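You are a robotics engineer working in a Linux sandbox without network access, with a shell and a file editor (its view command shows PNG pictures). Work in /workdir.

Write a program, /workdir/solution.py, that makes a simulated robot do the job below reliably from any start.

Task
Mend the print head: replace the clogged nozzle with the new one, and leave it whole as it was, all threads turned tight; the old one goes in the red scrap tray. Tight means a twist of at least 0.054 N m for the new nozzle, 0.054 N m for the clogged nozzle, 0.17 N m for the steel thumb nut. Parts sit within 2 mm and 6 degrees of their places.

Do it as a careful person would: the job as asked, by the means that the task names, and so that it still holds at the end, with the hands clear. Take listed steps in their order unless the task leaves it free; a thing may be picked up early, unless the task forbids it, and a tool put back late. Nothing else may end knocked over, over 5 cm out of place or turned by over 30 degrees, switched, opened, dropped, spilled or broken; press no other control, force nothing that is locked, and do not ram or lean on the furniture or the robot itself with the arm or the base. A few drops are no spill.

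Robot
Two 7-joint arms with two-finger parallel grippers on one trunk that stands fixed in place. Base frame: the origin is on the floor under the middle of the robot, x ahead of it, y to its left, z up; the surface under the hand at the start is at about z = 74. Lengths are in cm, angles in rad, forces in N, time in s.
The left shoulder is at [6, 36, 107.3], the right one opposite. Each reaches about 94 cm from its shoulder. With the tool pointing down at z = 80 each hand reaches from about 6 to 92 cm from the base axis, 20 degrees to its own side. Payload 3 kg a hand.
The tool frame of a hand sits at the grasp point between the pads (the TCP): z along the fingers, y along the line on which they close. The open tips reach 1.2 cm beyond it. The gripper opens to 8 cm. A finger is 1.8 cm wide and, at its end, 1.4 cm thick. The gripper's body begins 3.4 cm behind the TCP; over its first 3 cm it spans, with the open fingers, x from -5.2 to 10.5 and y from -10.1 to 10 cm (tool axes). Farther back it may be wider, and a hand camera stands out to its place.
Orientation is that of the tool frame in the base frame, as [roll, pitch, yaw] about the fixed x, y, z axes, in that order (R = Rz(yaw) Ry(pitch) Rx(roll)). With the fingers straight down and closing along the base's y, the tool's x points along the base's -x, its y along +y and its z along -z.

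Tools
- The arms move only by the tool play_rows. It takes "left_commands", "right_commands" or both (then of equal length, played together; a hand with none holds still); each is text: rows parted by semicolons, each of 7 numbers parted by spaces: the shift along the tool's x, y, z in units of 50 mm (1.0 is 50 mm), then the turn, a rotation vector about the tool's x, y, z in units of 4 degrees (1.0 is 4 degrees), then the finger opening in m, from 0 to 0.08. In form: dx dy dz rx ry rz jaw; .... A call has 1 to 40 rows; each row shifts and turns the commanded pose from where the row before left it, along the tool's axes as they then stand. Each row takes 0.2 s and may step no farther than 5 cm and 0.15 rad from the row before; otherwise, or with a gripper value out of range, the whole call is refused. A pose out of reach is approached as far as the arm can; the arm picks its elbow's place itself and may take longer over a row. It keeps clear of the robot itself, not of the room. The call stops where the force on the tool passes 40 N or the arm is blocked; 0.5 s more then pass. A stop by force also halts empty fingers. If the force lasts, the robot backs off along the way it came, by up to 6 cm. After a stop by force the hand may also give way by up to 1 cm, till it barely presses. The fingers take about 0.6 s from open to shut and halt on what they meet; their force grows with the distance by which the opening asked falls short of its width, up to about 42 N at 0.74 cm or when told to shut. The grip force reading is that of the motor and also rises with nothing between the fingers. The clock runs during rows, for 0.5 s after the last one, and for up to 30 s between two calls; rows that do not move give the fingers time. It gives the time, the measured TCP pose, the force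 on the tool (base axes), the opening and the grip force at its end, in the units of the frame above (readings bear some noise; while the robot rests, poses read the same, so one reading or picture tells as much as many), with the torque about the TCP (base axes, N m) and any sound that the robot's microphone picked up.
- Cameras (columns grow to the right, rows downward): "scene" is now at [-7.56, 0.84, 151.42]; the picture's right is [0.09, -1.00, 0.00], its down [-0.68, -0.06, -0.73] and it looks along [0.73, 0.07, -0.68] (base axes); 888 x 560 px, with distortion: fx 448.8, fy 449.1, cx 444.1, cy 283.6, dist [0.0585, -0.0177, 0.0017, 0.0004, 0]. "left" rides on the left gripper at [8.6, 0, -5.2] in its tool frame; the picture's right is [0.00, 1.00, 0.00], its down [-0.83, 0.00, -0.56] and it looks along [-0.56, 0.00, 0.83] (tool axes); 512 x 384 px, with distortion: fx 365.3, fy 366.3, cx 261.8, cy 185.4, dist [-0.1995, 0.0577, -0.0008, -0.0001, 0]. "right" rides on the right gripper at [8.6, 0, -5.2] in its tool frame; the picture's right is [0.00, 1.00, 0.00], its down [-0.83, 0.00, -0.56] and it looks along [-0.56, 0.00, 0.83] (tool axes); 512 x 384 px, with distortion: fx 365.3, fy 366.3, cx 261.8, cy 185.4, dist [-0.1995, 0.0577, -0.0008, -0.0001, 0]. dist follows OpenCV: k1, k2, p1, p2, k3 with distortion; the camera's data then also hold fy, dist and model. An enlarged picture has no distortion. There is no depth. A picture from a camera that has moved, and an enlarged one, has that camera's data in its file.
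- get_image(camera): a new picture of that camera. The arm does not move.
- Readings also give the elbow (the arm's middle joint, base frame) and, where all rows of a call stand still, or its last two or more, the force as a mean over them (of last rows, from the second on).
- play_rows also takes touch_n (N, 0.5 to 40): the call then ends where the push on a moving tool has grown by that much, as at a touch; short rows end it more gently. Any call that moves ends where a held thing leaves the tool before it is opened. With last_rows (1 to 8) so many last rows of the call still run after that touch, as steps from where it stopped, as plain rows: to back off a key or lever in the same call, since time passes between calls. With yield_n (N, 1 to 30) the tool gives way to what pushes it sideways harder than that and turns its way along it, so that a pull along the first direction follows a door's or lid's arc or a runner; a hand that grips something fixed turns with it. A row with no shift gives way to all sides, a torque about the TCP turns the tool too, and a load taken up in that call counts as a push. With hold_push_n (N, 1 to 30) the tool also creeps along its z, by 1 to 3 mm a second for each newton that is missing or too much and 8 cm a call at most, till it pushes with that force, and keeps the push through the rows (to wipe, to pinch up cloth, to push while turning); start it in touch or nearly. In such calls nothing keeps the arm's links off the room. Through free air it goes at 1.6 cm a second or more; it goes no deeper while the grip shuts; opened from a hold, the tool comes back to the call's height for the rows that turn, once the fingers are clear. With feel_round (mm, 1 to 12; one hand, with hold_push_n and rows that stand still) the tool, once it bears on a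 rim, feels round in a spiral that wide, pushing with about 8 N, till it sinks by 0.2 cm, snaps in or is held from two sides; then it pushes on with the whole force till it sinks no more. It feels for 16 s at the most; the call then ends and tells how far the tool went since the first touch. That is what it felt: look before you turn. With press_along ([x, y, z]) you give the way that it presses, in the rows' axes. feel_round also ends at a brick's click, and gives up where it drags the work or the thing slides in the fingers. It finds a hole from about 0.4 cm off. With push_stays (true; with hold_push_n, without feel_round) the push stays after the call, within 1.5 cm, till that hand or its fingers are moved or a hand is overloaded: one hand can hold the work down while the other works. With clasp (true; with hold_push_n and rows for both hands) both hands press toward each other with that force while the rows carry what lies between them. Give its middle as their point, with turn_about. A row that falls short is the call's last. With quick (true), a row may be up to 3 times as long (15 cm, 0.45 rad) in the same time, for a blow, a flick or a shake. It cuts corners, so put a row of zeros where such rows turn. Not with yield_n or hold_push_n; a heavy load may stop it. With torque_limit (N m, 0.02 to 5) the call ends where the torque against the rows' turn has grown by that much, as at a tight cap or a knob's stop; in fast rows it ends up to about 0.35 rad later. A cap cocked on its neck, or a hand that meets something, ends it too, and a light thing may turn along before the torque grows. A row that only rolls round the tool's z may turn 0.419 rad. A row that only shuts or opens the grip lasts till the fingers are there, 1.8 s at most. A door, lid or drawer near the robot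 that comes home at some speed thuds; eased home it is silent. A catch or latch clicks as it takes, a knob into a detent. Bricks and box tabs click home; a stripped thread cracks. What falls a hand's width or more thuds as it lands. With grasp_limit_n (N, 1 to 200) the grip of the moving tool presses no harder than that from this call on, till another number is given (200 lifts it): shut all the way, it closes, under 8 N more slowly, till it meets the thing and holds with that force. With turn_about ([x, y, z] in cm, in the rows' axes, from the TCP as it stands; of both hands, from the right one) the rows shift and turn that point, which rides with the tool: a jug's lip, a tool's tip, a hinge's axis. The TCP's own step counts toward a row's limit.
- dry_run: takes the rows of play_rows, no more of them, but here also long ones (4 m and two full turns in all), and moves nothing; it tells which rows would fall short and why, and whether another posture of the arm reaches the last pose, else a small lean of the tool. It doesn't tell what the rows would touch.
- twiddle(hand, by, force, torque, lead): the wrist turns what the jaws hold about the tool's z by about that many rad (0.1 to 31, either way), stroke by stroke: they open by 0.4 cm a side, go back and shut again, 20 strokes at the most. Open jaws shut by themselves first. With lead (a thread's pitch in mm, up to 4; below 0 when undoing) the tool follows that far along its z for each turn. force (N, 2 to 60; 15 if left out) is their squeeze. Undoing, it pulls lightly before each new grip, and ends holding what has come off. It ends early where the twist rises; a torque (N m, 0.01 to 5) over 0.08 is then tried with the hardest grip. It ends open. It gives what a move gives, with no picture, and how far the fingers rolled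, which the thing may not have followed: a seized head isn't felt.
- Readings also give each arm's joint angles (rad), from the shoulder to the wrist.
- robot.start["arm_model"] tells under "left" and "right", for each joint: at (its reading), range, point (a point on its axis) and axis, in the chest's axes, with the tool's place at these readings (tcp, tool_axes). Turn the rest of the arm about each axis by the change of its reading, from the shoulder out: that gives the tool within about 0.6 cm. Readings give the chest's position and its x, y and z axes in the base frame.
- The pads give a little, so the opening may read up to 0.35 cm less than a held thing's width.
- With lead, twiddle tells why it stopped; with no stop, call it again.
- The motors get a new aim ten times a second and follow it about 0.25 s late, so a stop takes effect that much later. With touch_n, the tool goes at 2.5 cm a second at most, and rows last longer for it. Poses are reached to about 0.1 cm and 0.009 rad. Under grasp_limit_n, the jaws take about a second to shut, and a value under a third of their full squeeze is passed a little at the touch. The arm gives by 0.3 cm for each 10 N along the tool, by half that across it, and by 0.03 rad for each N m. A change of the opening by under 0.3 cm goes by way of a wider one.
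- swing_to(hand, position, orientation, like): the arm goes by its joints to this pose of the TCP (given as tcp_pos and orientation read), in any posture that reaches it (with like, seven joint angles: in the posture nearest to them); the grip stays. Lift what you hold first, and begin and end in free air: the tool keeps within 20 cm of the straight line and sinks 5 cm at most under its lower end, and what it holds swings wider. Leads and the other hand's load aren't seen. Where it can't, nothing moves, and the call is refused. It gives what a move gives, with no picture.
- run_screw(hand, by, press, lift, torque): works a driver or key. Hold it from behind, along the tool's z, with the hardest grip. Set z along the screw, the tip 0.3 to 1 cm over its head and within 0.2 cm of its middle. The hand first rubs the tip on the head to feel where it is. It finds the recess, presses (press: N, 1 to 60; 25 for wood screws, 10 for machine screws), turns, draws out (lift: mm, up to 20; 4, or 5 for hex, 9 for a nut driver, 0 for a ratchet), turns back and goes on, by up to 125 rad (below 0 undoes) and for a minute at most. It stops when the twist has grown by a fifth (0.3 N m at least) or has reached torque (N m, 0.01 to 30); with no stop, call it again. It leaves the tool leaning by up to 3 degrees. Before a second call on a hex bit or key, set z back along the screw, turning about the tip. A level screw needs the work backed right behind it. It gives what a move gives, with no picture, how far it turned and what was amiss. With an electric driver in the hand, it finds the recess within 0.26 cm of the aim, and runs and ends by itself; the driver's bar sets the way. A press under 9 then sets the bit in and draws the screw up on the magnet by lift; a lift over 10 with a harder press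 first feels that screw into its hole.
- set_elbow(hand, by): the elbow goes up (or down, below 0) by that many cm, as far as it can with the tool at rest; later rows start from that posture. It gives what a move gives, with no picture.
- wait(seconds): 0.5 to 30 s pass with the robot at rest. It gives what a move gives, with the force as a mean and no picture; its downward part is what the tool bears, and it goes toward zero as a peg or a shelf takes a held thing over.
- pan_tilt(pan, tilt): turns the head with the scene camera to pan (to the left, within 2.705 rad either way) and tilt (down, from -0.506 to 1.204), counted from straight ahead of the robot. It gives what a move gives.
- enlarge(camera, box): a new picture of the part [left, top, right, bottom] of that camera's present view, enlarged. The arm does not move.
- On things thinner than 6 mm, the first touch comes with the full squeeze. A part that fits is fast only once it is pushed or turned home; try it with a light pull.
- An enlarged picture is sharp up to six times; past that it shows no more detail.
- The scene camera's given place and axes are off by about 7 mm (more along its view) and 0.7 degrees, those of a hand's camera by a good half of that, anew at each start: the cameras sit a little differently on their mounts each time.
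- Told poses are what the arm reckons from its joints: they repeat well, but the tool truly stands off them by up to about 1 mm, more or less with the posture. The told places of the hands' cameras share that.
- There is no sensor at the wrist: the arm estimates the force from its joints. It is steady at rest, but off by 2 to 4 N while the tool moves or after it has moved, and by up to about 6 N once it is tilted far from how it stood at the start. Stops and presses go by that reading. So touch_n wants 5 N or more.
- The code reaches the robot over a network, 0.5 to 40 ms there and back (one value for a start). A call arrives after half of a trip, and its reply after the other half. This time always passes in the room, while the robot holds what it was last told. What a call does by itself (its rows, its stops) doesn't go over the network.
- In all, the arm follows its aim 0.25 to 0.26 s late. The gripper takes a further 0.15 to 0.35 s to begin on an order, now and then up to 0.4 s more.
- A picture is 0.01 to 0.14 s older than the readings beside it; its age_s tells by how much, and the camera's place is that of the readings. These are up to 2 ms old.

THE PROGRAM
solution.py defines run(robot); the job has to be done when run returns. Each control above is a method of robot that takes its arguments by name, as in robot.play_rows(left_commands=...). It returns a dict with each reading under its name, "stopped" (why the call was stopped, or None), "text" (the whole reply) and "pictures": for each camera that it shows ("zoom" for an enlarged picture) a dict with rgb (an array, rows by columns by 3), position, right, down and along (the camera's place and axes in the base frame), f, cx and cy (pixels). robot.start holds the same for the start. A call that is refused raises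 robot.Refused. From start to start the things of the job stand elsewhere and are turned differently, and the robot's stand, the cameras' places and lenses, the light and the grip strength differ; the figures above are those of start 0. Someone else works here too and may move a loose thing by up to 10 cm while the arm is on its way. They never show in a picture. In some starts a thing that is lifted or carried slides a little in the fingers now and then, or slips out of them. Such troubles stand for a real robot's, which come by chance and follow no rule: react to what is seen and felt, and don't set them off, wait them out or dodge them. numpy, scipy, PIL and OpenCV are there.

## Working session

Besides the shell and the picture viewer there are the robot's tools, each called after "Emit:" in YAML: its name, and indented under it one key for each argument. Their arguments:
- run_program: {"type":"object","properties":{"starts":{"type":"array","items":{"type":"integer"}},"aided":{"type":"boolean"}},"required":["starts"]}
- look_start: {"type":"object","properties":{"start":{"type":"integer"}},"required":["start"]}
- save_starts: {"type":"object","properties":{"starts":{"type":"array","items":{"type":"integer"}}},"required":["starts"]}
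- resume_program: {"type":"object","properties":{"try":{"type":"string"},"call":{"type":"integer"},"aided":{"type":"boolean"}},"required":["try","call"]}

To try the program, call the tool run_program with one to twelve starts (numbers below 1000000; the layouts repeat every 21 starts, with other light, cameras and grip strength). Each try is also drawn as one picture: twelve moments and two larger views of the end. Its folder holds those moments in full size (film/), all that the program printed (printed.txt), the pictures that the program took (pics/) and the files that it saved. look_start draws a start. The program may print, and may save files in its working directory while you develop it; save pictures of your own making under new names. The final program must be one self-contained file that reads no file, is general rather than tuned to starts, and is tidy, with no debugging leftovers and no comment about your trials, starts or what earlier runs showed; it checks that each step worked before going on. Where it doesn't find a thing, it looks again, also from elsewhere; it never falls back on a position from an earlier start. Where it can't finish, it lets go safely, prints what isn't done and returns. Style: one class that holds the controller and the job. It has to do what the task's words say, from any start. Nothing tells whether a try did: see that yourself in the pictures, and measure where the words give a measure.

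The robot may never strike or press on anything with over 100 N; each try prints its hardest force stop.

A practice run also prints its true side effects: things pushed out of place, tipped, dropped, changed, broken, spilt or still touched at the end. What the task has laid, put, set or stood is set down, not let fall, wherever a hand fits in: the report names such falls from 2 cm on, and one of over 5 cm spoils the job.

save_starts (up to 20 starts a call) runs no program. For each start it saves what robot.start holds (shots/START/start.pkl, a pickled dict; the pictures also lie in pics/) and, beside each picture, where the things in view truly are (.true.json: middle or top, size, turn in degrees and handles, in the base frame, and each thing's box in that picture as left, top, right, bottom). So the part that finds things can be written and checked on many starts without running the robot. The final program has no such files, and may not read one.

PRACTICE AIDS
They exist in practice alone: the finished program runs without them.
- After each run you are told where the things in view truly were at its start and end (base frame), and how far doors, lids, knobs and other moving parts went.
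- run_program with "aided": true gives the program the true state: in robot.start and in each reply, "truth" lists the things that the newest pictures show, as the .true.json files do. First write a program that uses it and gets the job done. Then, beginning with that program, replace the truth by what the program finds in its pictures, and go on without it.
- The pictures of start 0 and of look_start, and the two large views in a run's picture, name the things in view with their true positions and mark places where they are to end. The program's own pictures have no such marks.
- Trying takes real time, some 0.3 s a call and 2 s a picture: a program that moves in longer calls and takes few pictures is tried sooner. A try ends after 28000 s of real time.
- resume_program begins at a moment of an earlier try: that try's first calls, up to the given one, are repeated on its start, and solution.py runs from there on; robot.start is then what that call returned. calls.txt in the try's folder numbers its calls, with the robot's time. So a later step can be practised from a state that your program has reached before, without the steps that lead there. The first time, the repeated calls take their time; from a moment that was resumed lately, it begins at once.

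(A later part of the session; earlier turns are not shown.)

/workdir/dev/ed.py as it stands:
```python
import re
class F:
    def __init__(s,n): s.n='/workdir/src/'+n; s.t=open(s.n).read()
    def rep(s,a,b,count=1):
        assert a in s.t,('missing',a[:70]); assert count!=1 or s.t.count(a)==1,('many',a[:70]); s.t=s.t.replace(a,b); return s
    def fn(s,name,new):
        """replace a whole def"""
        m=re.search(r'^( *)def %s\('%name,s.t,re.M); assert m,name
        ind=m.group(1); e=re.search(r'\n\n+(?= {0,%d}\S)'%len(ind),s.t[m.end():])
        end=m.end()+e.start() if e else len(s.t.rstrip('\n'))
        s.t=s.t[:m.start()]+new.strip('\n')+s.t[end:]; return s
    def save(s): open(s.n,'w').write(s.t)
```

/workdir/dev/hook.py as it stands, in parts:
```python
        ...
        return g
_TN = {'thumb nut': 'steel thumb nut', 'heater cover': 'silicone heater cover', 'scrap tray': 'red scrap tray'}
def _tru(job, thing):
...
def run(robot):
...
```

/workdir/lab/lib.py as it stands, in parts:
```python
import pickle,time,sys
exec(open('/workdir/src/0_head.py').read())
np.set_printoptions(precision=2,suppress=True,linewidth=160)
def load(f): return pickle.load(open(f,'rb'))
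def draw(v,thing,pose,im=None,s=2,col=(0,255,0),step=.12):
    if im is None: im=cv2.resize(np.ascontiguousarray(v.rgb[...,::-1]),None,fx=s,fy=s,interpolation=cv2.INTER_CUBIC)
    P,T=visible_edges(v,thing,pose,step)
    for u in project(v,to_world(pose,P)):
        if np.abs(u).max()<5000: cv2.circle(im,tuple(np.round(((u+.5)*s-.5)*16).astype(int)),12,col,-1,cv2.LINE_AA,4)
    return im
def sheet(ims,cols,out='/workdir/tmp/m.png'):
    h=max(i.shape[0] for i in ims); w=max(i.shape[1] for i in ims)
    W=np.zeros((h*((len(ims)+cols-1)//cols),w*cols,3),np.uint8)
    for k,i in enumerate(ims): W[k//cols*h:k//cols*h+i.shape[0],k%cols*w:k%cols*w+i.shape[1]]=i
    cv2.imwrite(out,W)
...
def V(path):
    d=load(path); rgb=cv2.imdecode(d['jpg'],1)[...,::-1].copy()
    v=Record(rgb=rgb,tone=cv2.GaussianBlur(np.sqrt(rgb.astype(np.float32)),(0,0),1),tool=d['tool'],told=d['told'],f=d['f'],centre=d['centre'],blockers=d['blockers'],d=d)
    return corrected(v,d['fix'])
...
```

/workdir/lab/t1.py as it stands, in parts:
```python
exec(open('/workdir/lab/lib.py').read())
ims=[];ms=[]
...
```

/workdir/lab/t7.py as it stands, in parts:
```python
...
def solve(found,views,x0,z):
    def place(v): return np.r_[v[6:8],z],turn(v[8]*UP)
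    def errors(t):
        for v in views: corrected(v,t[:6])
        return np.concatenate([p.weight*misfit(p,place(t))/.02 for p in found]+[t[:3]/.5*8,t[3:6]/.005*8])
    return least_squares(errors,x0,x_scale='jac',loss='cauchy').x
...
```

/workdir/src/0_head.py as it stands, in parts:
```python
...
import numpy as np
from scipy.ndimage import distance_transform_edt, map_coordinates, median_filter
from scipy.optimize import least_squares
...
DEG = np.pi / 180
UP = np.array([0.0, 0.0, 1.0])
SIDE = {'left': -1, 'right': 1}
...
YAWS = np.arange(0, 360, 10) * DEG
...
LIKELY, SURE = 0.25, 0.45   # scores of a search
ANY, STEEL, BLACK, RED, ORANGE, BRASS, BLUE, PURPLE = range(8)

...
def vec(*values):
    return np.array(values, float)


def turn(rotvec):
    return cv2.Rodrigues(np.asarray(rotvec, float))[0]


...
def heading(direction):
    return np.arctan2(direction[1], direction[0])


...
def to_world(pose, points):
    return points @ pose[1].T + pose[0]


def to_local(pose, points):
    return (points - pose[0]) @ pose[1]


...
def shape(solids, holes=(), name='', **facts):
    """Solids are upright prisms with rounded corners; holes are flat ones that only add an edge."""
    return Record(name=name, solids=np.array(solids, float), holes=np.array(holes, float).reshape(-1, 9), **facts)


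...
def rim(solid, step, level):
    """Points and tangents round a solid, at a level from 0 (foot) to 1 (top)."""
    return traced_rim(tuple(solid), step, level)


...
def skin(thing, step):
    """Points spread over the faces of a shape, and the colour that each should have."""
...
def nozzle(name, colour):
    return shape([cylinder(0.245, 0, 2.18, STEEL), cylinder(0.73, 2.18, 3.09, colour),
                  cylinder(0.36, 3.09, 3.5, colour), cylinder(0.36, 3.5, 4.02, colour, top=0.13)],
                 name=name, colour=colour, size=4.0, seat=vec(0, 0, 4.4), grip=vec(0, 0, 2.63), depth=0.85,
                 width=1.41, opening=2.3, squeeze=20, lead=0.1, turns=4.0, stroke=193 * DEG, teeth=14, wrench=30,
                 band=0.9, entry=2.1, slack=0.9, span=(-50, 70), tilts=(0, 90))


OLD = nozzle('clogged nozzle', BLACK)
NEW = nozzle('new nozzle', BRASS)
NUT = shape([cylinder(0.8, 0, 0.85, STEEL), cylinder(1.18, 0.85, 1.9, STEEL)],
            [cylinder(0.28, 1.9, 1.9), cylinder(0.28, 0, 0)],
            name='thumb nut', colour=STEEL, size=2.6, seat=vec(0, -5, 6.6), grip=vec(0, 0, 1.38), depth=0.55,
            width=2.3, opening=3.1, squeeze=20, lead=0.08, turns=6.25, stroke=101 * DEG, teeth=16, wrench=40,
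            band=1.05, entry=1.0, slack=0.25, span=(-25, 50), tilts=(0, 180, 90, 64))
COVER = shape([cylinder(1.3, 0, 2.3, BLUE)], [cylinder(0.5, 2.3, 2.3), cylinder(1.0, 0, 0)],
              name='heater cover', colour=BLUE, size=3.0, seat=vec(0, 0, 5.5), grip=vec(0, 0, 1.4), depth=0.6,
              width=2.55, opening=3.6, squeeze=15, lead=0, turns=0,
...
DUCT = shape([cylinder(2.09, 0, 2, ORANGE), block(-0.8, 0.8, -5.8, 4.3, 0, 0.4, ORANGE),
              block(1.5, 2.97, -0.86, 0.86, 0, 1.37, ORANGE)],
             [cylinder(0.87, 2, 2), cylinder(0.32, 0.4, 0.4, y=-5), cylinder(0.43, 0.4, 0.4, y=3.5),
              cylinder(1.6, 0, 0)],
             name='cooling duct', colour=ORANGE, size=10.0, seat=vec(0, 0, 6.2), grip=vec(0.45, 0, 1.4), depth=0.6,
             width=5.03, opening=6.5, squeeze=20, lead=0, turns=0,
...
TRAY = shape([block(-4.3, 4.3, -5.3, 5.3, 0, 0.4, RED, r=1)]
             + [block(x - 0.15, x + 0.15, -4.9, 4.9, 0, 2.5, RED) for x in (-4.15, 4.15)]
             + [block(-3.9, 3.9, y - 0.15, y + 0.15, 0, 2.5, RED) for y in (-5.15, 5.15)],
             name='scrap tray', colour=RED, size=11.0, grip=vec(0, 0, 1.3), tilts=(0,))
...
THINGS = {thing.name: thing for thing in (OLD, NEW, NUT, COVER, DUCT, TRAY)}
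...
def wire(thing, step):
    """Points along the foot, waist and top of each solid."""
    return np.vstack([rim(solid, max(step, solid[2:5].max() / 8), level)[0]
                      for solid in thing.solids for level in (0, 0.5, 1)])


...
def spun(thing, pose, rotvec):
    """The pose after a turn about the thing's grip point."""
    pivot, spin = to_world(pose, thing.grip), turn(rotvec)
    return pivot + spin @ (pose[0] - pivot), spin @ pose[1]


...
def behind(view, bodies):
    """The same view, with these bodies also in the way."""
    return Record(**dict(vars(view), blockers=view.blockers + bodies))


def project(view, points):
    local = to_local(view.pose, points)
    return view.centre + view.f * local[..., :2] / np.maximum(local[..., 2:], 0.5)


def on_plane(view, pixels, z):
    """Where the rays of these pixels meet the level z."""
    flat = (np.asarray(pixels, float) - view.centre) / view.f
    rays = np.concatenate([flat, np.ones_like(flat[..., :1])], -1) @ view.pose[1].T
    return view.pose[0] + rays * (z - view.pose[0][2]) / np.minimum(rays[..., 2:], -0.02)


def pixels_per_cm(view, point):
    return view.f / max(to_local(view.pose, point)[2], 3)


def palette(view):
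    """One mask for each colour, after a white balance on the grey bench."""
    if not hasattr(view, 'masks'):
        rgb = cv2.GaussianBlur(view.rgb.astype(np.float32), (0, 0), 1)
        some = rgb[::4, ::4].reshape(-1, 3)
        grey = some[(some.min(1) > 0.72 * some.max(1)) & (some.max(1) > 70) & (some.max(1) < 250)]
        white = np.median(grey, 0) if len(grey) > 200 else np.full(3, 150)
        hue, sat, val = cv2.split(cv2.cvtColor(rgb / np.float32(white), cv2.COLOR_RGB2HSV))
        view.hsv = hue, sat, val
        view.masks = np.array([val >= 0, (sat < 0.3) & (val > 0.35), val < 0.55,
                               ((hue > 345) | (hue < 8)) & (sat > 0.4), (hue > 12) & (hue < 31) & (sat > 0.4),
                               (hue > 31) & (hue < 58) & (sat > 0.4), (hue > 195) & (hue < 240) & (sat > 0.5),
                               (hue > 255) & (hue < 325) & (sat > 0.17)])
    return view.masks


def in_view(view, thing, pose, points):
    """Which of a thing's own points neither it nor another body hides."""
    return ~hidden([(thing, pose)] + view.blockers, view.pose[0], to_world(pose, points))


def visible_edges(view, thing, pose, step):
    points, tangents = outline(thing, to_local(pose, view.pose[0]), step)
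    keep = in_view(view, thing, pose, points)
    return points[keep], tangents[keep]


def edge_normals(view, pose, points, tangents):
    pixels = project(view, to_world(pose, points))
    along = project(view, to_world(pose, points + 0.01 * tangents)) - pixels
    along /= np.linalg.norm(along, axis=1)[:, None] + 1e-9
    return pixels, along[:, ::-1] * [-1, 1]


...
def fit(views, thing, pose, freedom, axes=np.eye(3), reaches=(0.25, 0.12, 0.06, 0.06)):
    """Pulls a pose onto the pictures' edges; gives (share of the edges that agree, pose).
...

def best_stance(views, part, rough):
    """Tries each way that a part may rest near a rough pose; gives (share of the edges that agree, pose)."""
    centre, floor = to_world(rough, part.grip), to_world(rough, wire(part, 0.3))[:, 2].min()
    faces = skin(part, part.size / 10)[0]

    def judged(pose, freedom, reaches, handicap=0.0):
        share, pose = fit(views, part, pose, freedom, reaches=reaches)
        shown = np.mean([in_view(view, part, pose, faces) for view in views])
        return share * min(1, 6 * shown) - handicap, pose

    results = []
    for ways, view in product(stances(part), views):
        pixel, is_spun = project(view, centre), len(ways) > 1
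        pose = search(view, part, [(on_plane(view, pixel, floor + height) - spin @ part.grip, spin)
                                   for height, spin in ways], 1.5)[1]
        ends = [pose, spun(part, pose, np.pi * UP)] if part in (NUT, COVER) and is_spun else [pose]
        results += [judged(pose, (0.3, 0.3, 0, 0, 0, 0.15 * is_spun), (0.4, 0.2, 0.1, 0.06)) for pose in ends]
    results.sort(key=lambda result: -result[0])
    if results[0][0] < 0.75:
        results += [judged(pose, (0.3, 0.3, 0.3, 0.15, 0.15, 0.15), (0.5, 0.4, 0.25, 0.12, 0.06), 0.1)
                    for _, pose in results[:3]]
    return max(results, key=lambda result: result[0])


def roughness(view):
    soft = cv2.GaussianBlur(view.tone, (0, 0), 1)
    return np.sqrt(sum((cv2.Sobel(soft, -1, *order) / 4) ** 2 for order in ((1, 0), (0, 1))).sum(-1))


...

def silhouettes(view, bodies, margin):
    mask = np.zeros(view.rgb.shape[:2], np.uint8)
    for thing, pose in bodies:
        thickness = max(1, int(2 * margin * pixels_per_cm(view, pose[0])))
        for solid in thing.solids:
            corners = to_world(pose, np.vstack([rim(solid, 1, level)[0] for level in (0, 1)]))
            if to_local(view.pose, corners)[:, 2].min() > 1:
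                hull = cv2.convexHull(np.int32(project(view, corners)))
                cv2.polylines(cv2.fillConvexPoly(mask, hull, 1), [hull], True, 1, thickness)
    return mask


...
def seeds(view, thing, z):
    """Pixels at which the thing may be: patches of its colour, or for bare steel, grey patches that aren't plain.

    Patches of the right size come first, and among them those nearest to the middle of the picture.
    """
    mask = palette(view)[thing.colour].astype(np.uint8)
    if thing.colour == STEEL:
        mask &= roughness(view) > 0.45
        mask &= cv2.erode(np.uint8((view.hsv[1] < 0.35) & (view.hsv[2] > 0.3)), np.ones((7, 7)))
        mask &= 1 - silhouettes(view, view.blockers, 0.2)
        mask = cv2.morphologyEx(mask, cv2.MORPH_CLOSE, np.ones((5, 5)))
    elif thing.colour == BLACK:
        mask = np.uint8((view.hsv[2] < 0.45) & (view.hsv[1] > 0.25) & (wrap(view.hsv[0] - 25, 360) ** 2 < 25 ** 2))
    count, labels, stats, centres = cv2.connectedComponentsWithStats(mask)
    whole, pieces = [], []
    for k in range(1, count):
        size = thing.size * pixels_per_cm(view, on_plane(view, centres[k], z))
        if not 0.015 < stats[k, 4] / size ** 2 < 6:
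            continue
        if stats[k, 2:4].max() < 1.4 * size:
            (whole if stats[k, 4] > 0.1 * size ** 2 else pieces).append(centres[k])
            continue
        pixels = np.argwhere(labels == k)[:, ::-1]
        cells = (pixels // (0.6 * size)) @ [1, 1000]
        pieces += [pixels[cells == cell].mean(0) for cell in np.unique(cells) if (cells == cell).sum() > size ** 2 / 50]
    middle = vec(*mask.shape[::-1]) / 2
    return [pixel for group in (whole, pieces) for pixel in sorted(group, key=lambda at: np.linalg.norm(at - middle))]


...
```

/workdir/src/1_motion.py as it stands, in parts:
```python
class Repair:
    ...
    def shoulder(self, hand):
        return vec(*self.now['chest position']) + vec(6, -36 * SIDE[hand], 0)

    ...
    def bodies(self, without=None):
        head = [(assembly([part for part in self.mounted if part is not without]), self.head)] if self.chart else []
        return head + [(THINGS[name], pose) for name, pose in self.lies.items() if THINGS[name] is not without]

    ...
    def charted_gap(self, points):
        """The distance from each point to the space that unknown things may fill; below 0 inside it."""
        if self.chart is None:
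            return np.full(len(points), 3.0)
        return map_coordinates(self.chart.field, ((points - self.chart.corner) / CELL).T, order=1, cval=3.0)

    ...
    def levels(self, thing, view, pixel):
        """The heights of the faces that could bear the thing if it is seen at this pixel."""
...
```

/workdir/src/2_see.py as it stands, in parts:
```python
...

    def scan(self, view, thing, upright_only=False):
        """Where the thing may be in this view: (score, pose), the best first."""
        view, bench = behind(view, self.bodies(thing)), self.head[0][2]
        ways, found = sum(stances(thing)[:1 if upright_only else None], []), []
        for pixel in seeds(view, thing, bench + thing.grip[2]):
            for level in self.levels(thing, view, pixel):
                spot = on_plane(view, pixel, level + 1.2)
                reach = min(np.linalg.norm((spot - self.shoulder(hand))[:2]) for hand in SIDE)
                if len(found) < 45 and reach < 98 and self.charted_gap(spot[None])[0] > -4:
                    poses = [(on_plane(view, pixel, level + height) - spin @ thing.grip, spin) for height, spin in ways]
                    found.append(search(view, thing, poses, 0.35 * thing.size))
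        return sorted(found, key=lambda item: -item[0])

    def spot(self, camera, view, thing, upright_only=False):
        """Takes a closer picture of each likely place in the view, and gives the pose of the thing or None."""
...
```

```bash
cd /workdir && python3 - <<'E'
import sys; sys.path.insert(0,'dev')
from ed import F
f=F('0_head.py')
f.rep("ANY, STEEL, BLACK, RED, ORANGE, BRASS, BLUE, PURPLE = range(8)","ANY, STEEL, BLACK, RED, ORANGE, BRASS, BLUE, PURPLE, SOOT = range(9)")
f.rep("OLD = nozzle('clogged nozzle', BLACK)","OLD = nozzle('clogged nozzle', SOOT)")
f.rep("(hue > 255) & (hue < 325) & (sat > 0.17)])","(hue > 255) & (hue < 325) & (sat > 0.17),\n                               (hue > 8) & (hue < 45) & (sat > 0.22) & (val < 0.5)])")
f.fn('stances','''
def orientations(thing, tilts):
    """Rotations that give a thing each of these tilts (degrees) toward every side."""
    def yaws(tilt):
        return YAWS[:18 if thing is TRAY else None] if thing.size > 5 else YAWS[::2] if tilt % 180 else [0]
    return [turn(yaw * UP) @ turn([0, tilt * DEG, 0]) for tilt in tilts for yaw in yaws(tilt)]


def grip_height(thing, axes):
    """How high the thing's grip point is over its lowest point."""
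    return -((wire(thing, 0.3) - thing.grip) @ axes[2]).min()


def placed(thing, point, axes):
    """The pose that has the thing's grip point at this point."""
    return point - axes @ thing.grip, axes
''')
f.fn('search','''
def fresh_colour(view, thing):
    """The pixels of the thing's colour that no known body of that colour accounts for."""
    return palette(view)[thing.colour] & ~silhouettes(view, view.blockers, 0.2, [thing.colour])


def matches(view, thing, poses, radius):
    """Slides each of the poses over the picture by up to radius; yields its best (score, pose).

    A good place has the thing's edges, its colours inside them, and not its main colour just outside.
    """
    centre = to_world(poses[0], thing.grip)
    scale = pixels_per_cm(view, centre)
    shrink = min(1.0, 50 / thing.size / scale)
    reach = int(radius * scale * shrink) + 1
    half = reach + int(thing.size * scale * shrink) + 4
    origin = project(view, centre) * shrink - half
    warp = np.array([[shrink, 0, -origin[0]], [0, shrink, -origin[1]]])
    shifts = np.arange(-reach, reach + 1)

    def window(image):
        soft = cv2.GaussianBlur(image.astype(np.float32), (0, 0), 0.5 / shrink)
        return cv2.warpAffine(soft, warp, (2 * half + 1,) * 2)

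    def patches(image, pixels):
        u, v = np.clip(np.round(pixels * shrink - origin).astype(int), reach, 2 * half - reach).T
        return sliding_window_view(image, (len(shifts),) * 2)[v - reach, u - reach]

    tone, inside = window(view.tone), cv2.erode(window(np.ones(view.rgb.shape[:2])), np.ones((3, 3))) > 0.99
    gx, gy = (cv2.Sobel(tone, -1, *order) / 4 for order in ((1, 0), (0, 1)))
    field = ((gx + 1j * gy) ** 2).sum(-1) * inside
    field = np.complex64(field / (np.abs(field) + 0.15))
    faces, colours = skin(thing, thing.size / 10)
    masks = {colour: window(palette(view)[colour]) for colour in set(colours) - {ANY}}
    fresh, own = window(fresh_colour(view, thing)), colours == thing.colour
    compass = np.c_[np.cos(YAWS[::2]), np.sin(YAWS[::2])]
    for pose in poses:
        points, tangents = visible_edges(view, thing, pose, thing.size / 20)
        shown = in_view(view, thing, pose, faces) & (colours != ANY)
        if len(points) < 12 or (shown & own).sum() < 3:
            yield 0.0, pose
            continue
        pixels, normals = edge_normals(view, pose, points, tangents)
        edges = (patches(field, pixels) * np.complex64((normals @ [1, -1j]) ** 2)[:, None, None]).real
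        sectors = np.array_split(heading(normals.T * np.sign(normals[:, 1])).argsort(), 3)
        score = np.maximum(edges.mean(0) + np.min([edges[sector].mean(0) for sector in sectors], 0), 0) / 2
        pixels = project(view, to_world(pose, faces))
        if thing.colour != STEEL:
            ring = pixels[own][(pixels[own] @ compass.T).argmax(0)] + (0.08 * thing.size * scale + 1) * compass
            score = ((score + 0.3) / 1.3 * (1 - patches(fresh, ring).mean(0)) ** 2
                     * np.minimum(1, 3 * patches(fresh, pixels[shown & own]).mean(0)))
        score *= sum(patches(mask, pixels[shown & (colours == colour)]).sum(0)
                     for colour, mask in masks.items()) / shown.sum() * min(1, 5 * shown.mean())
        row, column = np.unravel_index(score.argmax(), score.shape)
        centre = to_world(pose, thing.grip)
        moved = on_plane(view, project(view, centre) + shifts[[column, row]] / shrink, centre[2])
        yield float(score[row, column]), placed(thing, moved, pose[1])


def best_of(results):
    return max(results, key=lambda result: result[0])


def search(view, thing, poses, radius):
    return best_of(matches(view, thing, poses, radius))
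''')
f.fn('best_stance','''
def crossing(views, points):
    """Where the lines of sight through these points come nearest to each other, and by how far they miss."""
    rays = [point - view.pose[0] for view, point in zip(views, points)]
    across = [np.eye(3) - np.outer(ray, ray) / (ray @ ray) for ray in rays]
    middle = np.linalg.solve(sum(across), sum(map(np.dot, across, points)))
    return middle, np.linalg.norm(across[0] @ (middle - points[0]))


def locate(views, part, centre):
    """Finds a part near a point in views from two sides, however it is turned; gives (confidence, pose)."""
    spins = orientations(part, part.tilts + (() if part is DUCT else (30, 60, 120, 150)))
    for radius in (1.5 if part is NUT else 3, 0.8):
        trials = []
        for hits in zip(*(matches(view, part, [placed(part, centre, spin) for spin in spins], radius) for view in views)):
            point, miss = crossing(views, [to_world(pose, part.grip) for _, pose in hits])
            trials.append((np.mean([score for score, _ in hits]) - 0.2 * miss, point, hits[0][1][1]))
        trials.sort(key=lambda trial: -trial[0])
        centre = trials[0][1]
    results = []
    for _, point, spin in trials[:8]:
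        share, pose = fit(views, part, placed(part, point, spin), (0.3, 0.3, 0.3, 0.1, 0.1, 0.1 * (part is DUCT)))
        tilt = np.arccos(np.clip(pose[1][2, 2], -1, 1))
        gap = min(vec(*part.tilts) * DEG - tilt, key=abs)
        if abs(gap) < 8 * DEG:
            pose = spun(part, pose, gap * turn(heading(pose[1][:, 2]) * UP)[:, 1])
            share, pose = fit(views, part, pose, (0.1, 0.1, 0.1, 0, 0, 0.02), reaches=(0.1, 0.06))
        score = np.mean([search(view, part, [pose], 0.1)[0] for view in views])
        results.append((share * min(1, score / 0.35) - 0.05 * (abs(gap) > 8 * DEG), pose))
    return best_of(results)
''')
f.fn('silhouettes','''
def silhouettes(view, bodies, margin, colours=range(9)):
    """The pixels that the bodies' solids of these colours cover."""
    mask = np.zeros(view.rgb.shape[:2], np.uint8)
    for thing, pose in bodies:
        thickness = max(1, int(2 * margin * pixels_per_cm(view, pose[0])))
        for solid in thing.solids[np.isin(thing.solids[:, 8], colours)]:
            corners = to_world(pose, np.vstack([rim(solid, 1, level)[0] for level in (0, 1)]))
            if to_local(view.pose, corners)[:, 2].min() > 1:
                hull = cv2.convexHull(np.int32(project(view, corners)))
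                cv2.polylines(cv2.fillConvexPoly(mask, hull, 1), [hull], True, 1, thickness)
    return mask > 0
''')
s=f.t; a=s.index("    mask = palette(view)[thing.colour].astype(np.uint8)"); b=s.index("    count, labels, stats, centres =")
f.t=s[:a]+'''    mask = np.uint8(fresh_colour(view, thing))
    if thing.colour == STEEL:
        mask &= (roughness(view) > 0.45) & ~silhouettes(view, view.blockers, 0.2, [ANY, BLACK])
        mask &= cv2.erode(np.uint8((view.hsv[1] < 0.35) & (view.hsv[2] > 0.3) & ~view.masks[PURPLE]), np.ones((5, 5)))
        mask = cv2.morphologyEx(mask, cv2.MORPH_CLOSE, np.ones((5, 5)))
'''+s[b:]
f.rep("if not 0.015 < stats[k, 4] / size ** 2 < 6:","if not 0.01 < stats[k, 4] / size ** 2 < 6:").rep("stats[k, 4] > 0.1 * size ** 2","stats[k, 4] > 0.04 * size ** 2")
f.rep("from scipy.ndimage","from numpy.lib.stride_tricks import sliding_window_view\nfrom scipy.ndimage")
f.save()
f=F('2_see.py')
f.fn('scan','''
    def scan(self, view, thing, upright_only=False):
        """Where the thing may be in this view: (score, pose), the best first."""
        view, found = behind(view, self.bodies(thing)), []
        ways = [(grip_height(thing, spin), spin) for spin in orientations(thing, thing.tilts[:1 if upright_only else None])]
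        for pixel in seeds(view, thing, self.head[0][2] + thing.grip[2]):
            for level in self.levels(thing, view, pixel):
                spot = on_plane(view, pixel, level + 1.2)
                reach = min(np.linalg.norm((spot - self.shoulder(hand))[:2]) for hand in SIDE)
                if len(found) < 45 and reach < 98 and self.charted_gap(spot[None])[0] > -4:
                    poses = [placed(thing, on_plane(view, pixel, level + height), spin) for height, spin in ways]
                    found.append(search(view, thing, poses, 0.35 * thing.size))
        return sorted(found, key=lambda item: -item[0])
''')
f.save()
E
cat > lab/t3.py <<'E'
# all stored two-view examinations: locate vs truth
exec(open('/workdir/lab/lib.py').read())
import re
from multiprocessing import Pool
TN={'thumb nut':'steel thumb nut','heater cover':'silicone heater cover'}
def one(f):
    name,rough,ids,bl=load(f); part=THINGS[name]; run=f.split('/')[1]
    vs=[V(f'runs/{run}/view_{i}.pkl') for i in ids]
    for v,b in zip(vs,bl): v.blockers=b
    c=rough if len(rough)==3 else to_world(rough,part.grip)
    t=time.time(); s,p=locate(vs,part,c); T=vs[-1].d['truth'].get(TN.get(name,name)) or vs[0].d['truth'].get(TN.get(name,name))
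    mid=to_world(p,vec(0.45,-0.8,1) if part is DUCT else part.solids[:,7].max()/2*UP); tilt=np.arccos(np.clip(p[1][2,2],-1,1))/DEG
    there=T and np.linalg.norm(c-T['centre'])<4.5
    return (there,s,'%s:%d %s %.2f err %.2f dtilt %.0f (true %s) rough %.1f %.0fs'%(run[2:].replace('_start','/'),ids[-1],name.split()[0],s,np.linalg.norm(mid-T['centre']) if T else 99,tilt-T['tilt'] if T else 0,T and T['tilt'],np.linalg.norm(c-T['centre']) if T else 99,time.time()-t))
cv2.setNumThreads(1)
fs=sorted(sum([glob.glob(f'runs/{a}/stance_*.pkl') for a in sys.argv[1:]],[]))
R=Pool(2).map(one,fs,1)
print('PRESENT',np.sort([r[1] for r in R if r[0]])); [print(r[2]) for r in R if r[0] and (r[1]<0.65 or float(r[2].split()[4])>0.35 or abs(float(r[2].split()[6]))>6)]
print('ABSENT',np.sort([r[1] for r in R if not r[0]])[-8:]); [print(r[2]) for r in R if not r[0] and r[1]>0.45]
E
OMP_NUM_THREADS=1 timeout 560 python3 lab/t3.py '023*' '024*'
```

```text
PRESENT [0.   0.36 0.4  0.41 0.42 0.43 0.47 0.49 0.54 0.55 0.6  0.63 0.66 0.68 0.68 0.69 0.74 0.74 0.75 0.76 0.77 0.78 0.79 0.79 0.81 0.81 0.82 0.84 0.84 0.84 0.85
 0.85 0.85 0.86 0.87 0.88 0.88 0.88 0.89 0.89 0.9  0.9  0.9  0.9  0.93]
4/14:248 clogged 0.66 err 0.14 dtilt -9 (true 90) rough 0.3 3s
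4/15:112 cooling 0.40 err 0.33 dtilt -17 (true 17) rough 1.3 4s
4/15:119 cooling 0.43 err 1.62 dtilt -6 (true 17) rough 1.7 3s
4/15:127 cooling 0.49 err 0.25 dtilt -8 (true 17) rough 1.4 3s
4/15:140 cooling 0.41 err 1.56 dtilt -8 (true 17) rough 1.9 4s
4/15:147 cooling 0.36 err 1.43 dtilt -17 (true 17) rough 1.7 3s
4/4:205 new 0.63 err 0.11 dtilt 0 (true 90) rough 0.5 4s
4/4:233 new 0.60 err 0.07 dtilt 0 (true 90) rough 0.5 3s
4/6:232 new 0.54 err 0.52 dtilt -26 (true 90) rough 1.8 3s
4/6:267 new 0.55 err 0.26 dtilt 0 (true 90) rough 2.4 3s
4/8:228 new 0.00 err 4.28 dtilt 0 (true 90) rough 4.2 3s
4/8:271 new 0.47 err 0.15 dtilt 0 (true 90) rough 3.4 4s
4/8:285 new 0.42 err 2.14 dtilt -31 (true 90) rough 4.2 3s
ABSENT [0.24 0.25 0.26 0.33 0.37 0.42 0.48 0.57]
4/14:286 clogged 0.48 err 19.00 dtilt -59 (true 90) rough 21.3 3s
4/8:207 new 0.57 err 0.18 dtilt 0 (true 90) rough 4.7 4s
```

```bash
cd /workdir && cat > lab/t5.py <<'E'
exec(open('/workdir/lab/lib.py').read())
ims=[]
for a in sys.argv[1:]:
    run,n=a.split(':'); run=glob.glob('runs/0*'+run.replace('/','_start'))[-1]
    name,rough,ids,bl=load(f'{run}/stance_{n}.pkl'); part=THINGS[name]
    vs=[V(f'{run}/view_{i}.pkl') for i in ids]
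    for v,b in zip(vs,bl): v.blockers=b
    s,p=locate(vs,part,rough if len(rough)==3 else to_world(rough,part.grip))
    print(a,'%.2f'%s,[round(search(v,part,[p],.1)[0],2) for v in vs],[round(fit([v],part,p,(.001,0,0,0,0,0),reaches=(.06,))[0],2) for v in vs])
    for v in vs:
        im=draw(v,part,p,s=2,step=.2); u=project(v,to_world(p,part.grip))*2; k=300/(2*1.6*part.size*pixels_per_cm(v,p[0]))
        ims.append(cv2.warpAffine(im,np.array([[k,0,150-k*u[0]],[0,k,150-k*u[1]]]),(300,300),flags=cv2.INTER_AREA))
sheet(ims,4)
E
python3 lab/t5.py 4/4:205 4/6:267 4/6:232 4/8:271
```

```text
4/4:205 0.63 [0.47, 0.37] [np.float64(0.59), np.float64(0.64)]
4/6:267 0.55 [0.35, 0.42] [np.float64(0.46), np.float64(0.63)]
4/6:232 0.54 [0.28, 0.42] [np.float64(0.54), np.float64(0.64)]
4/8:271 0.47 [0.39, 0.3] [np.float64(0.54), np.float64(0.38)]
```

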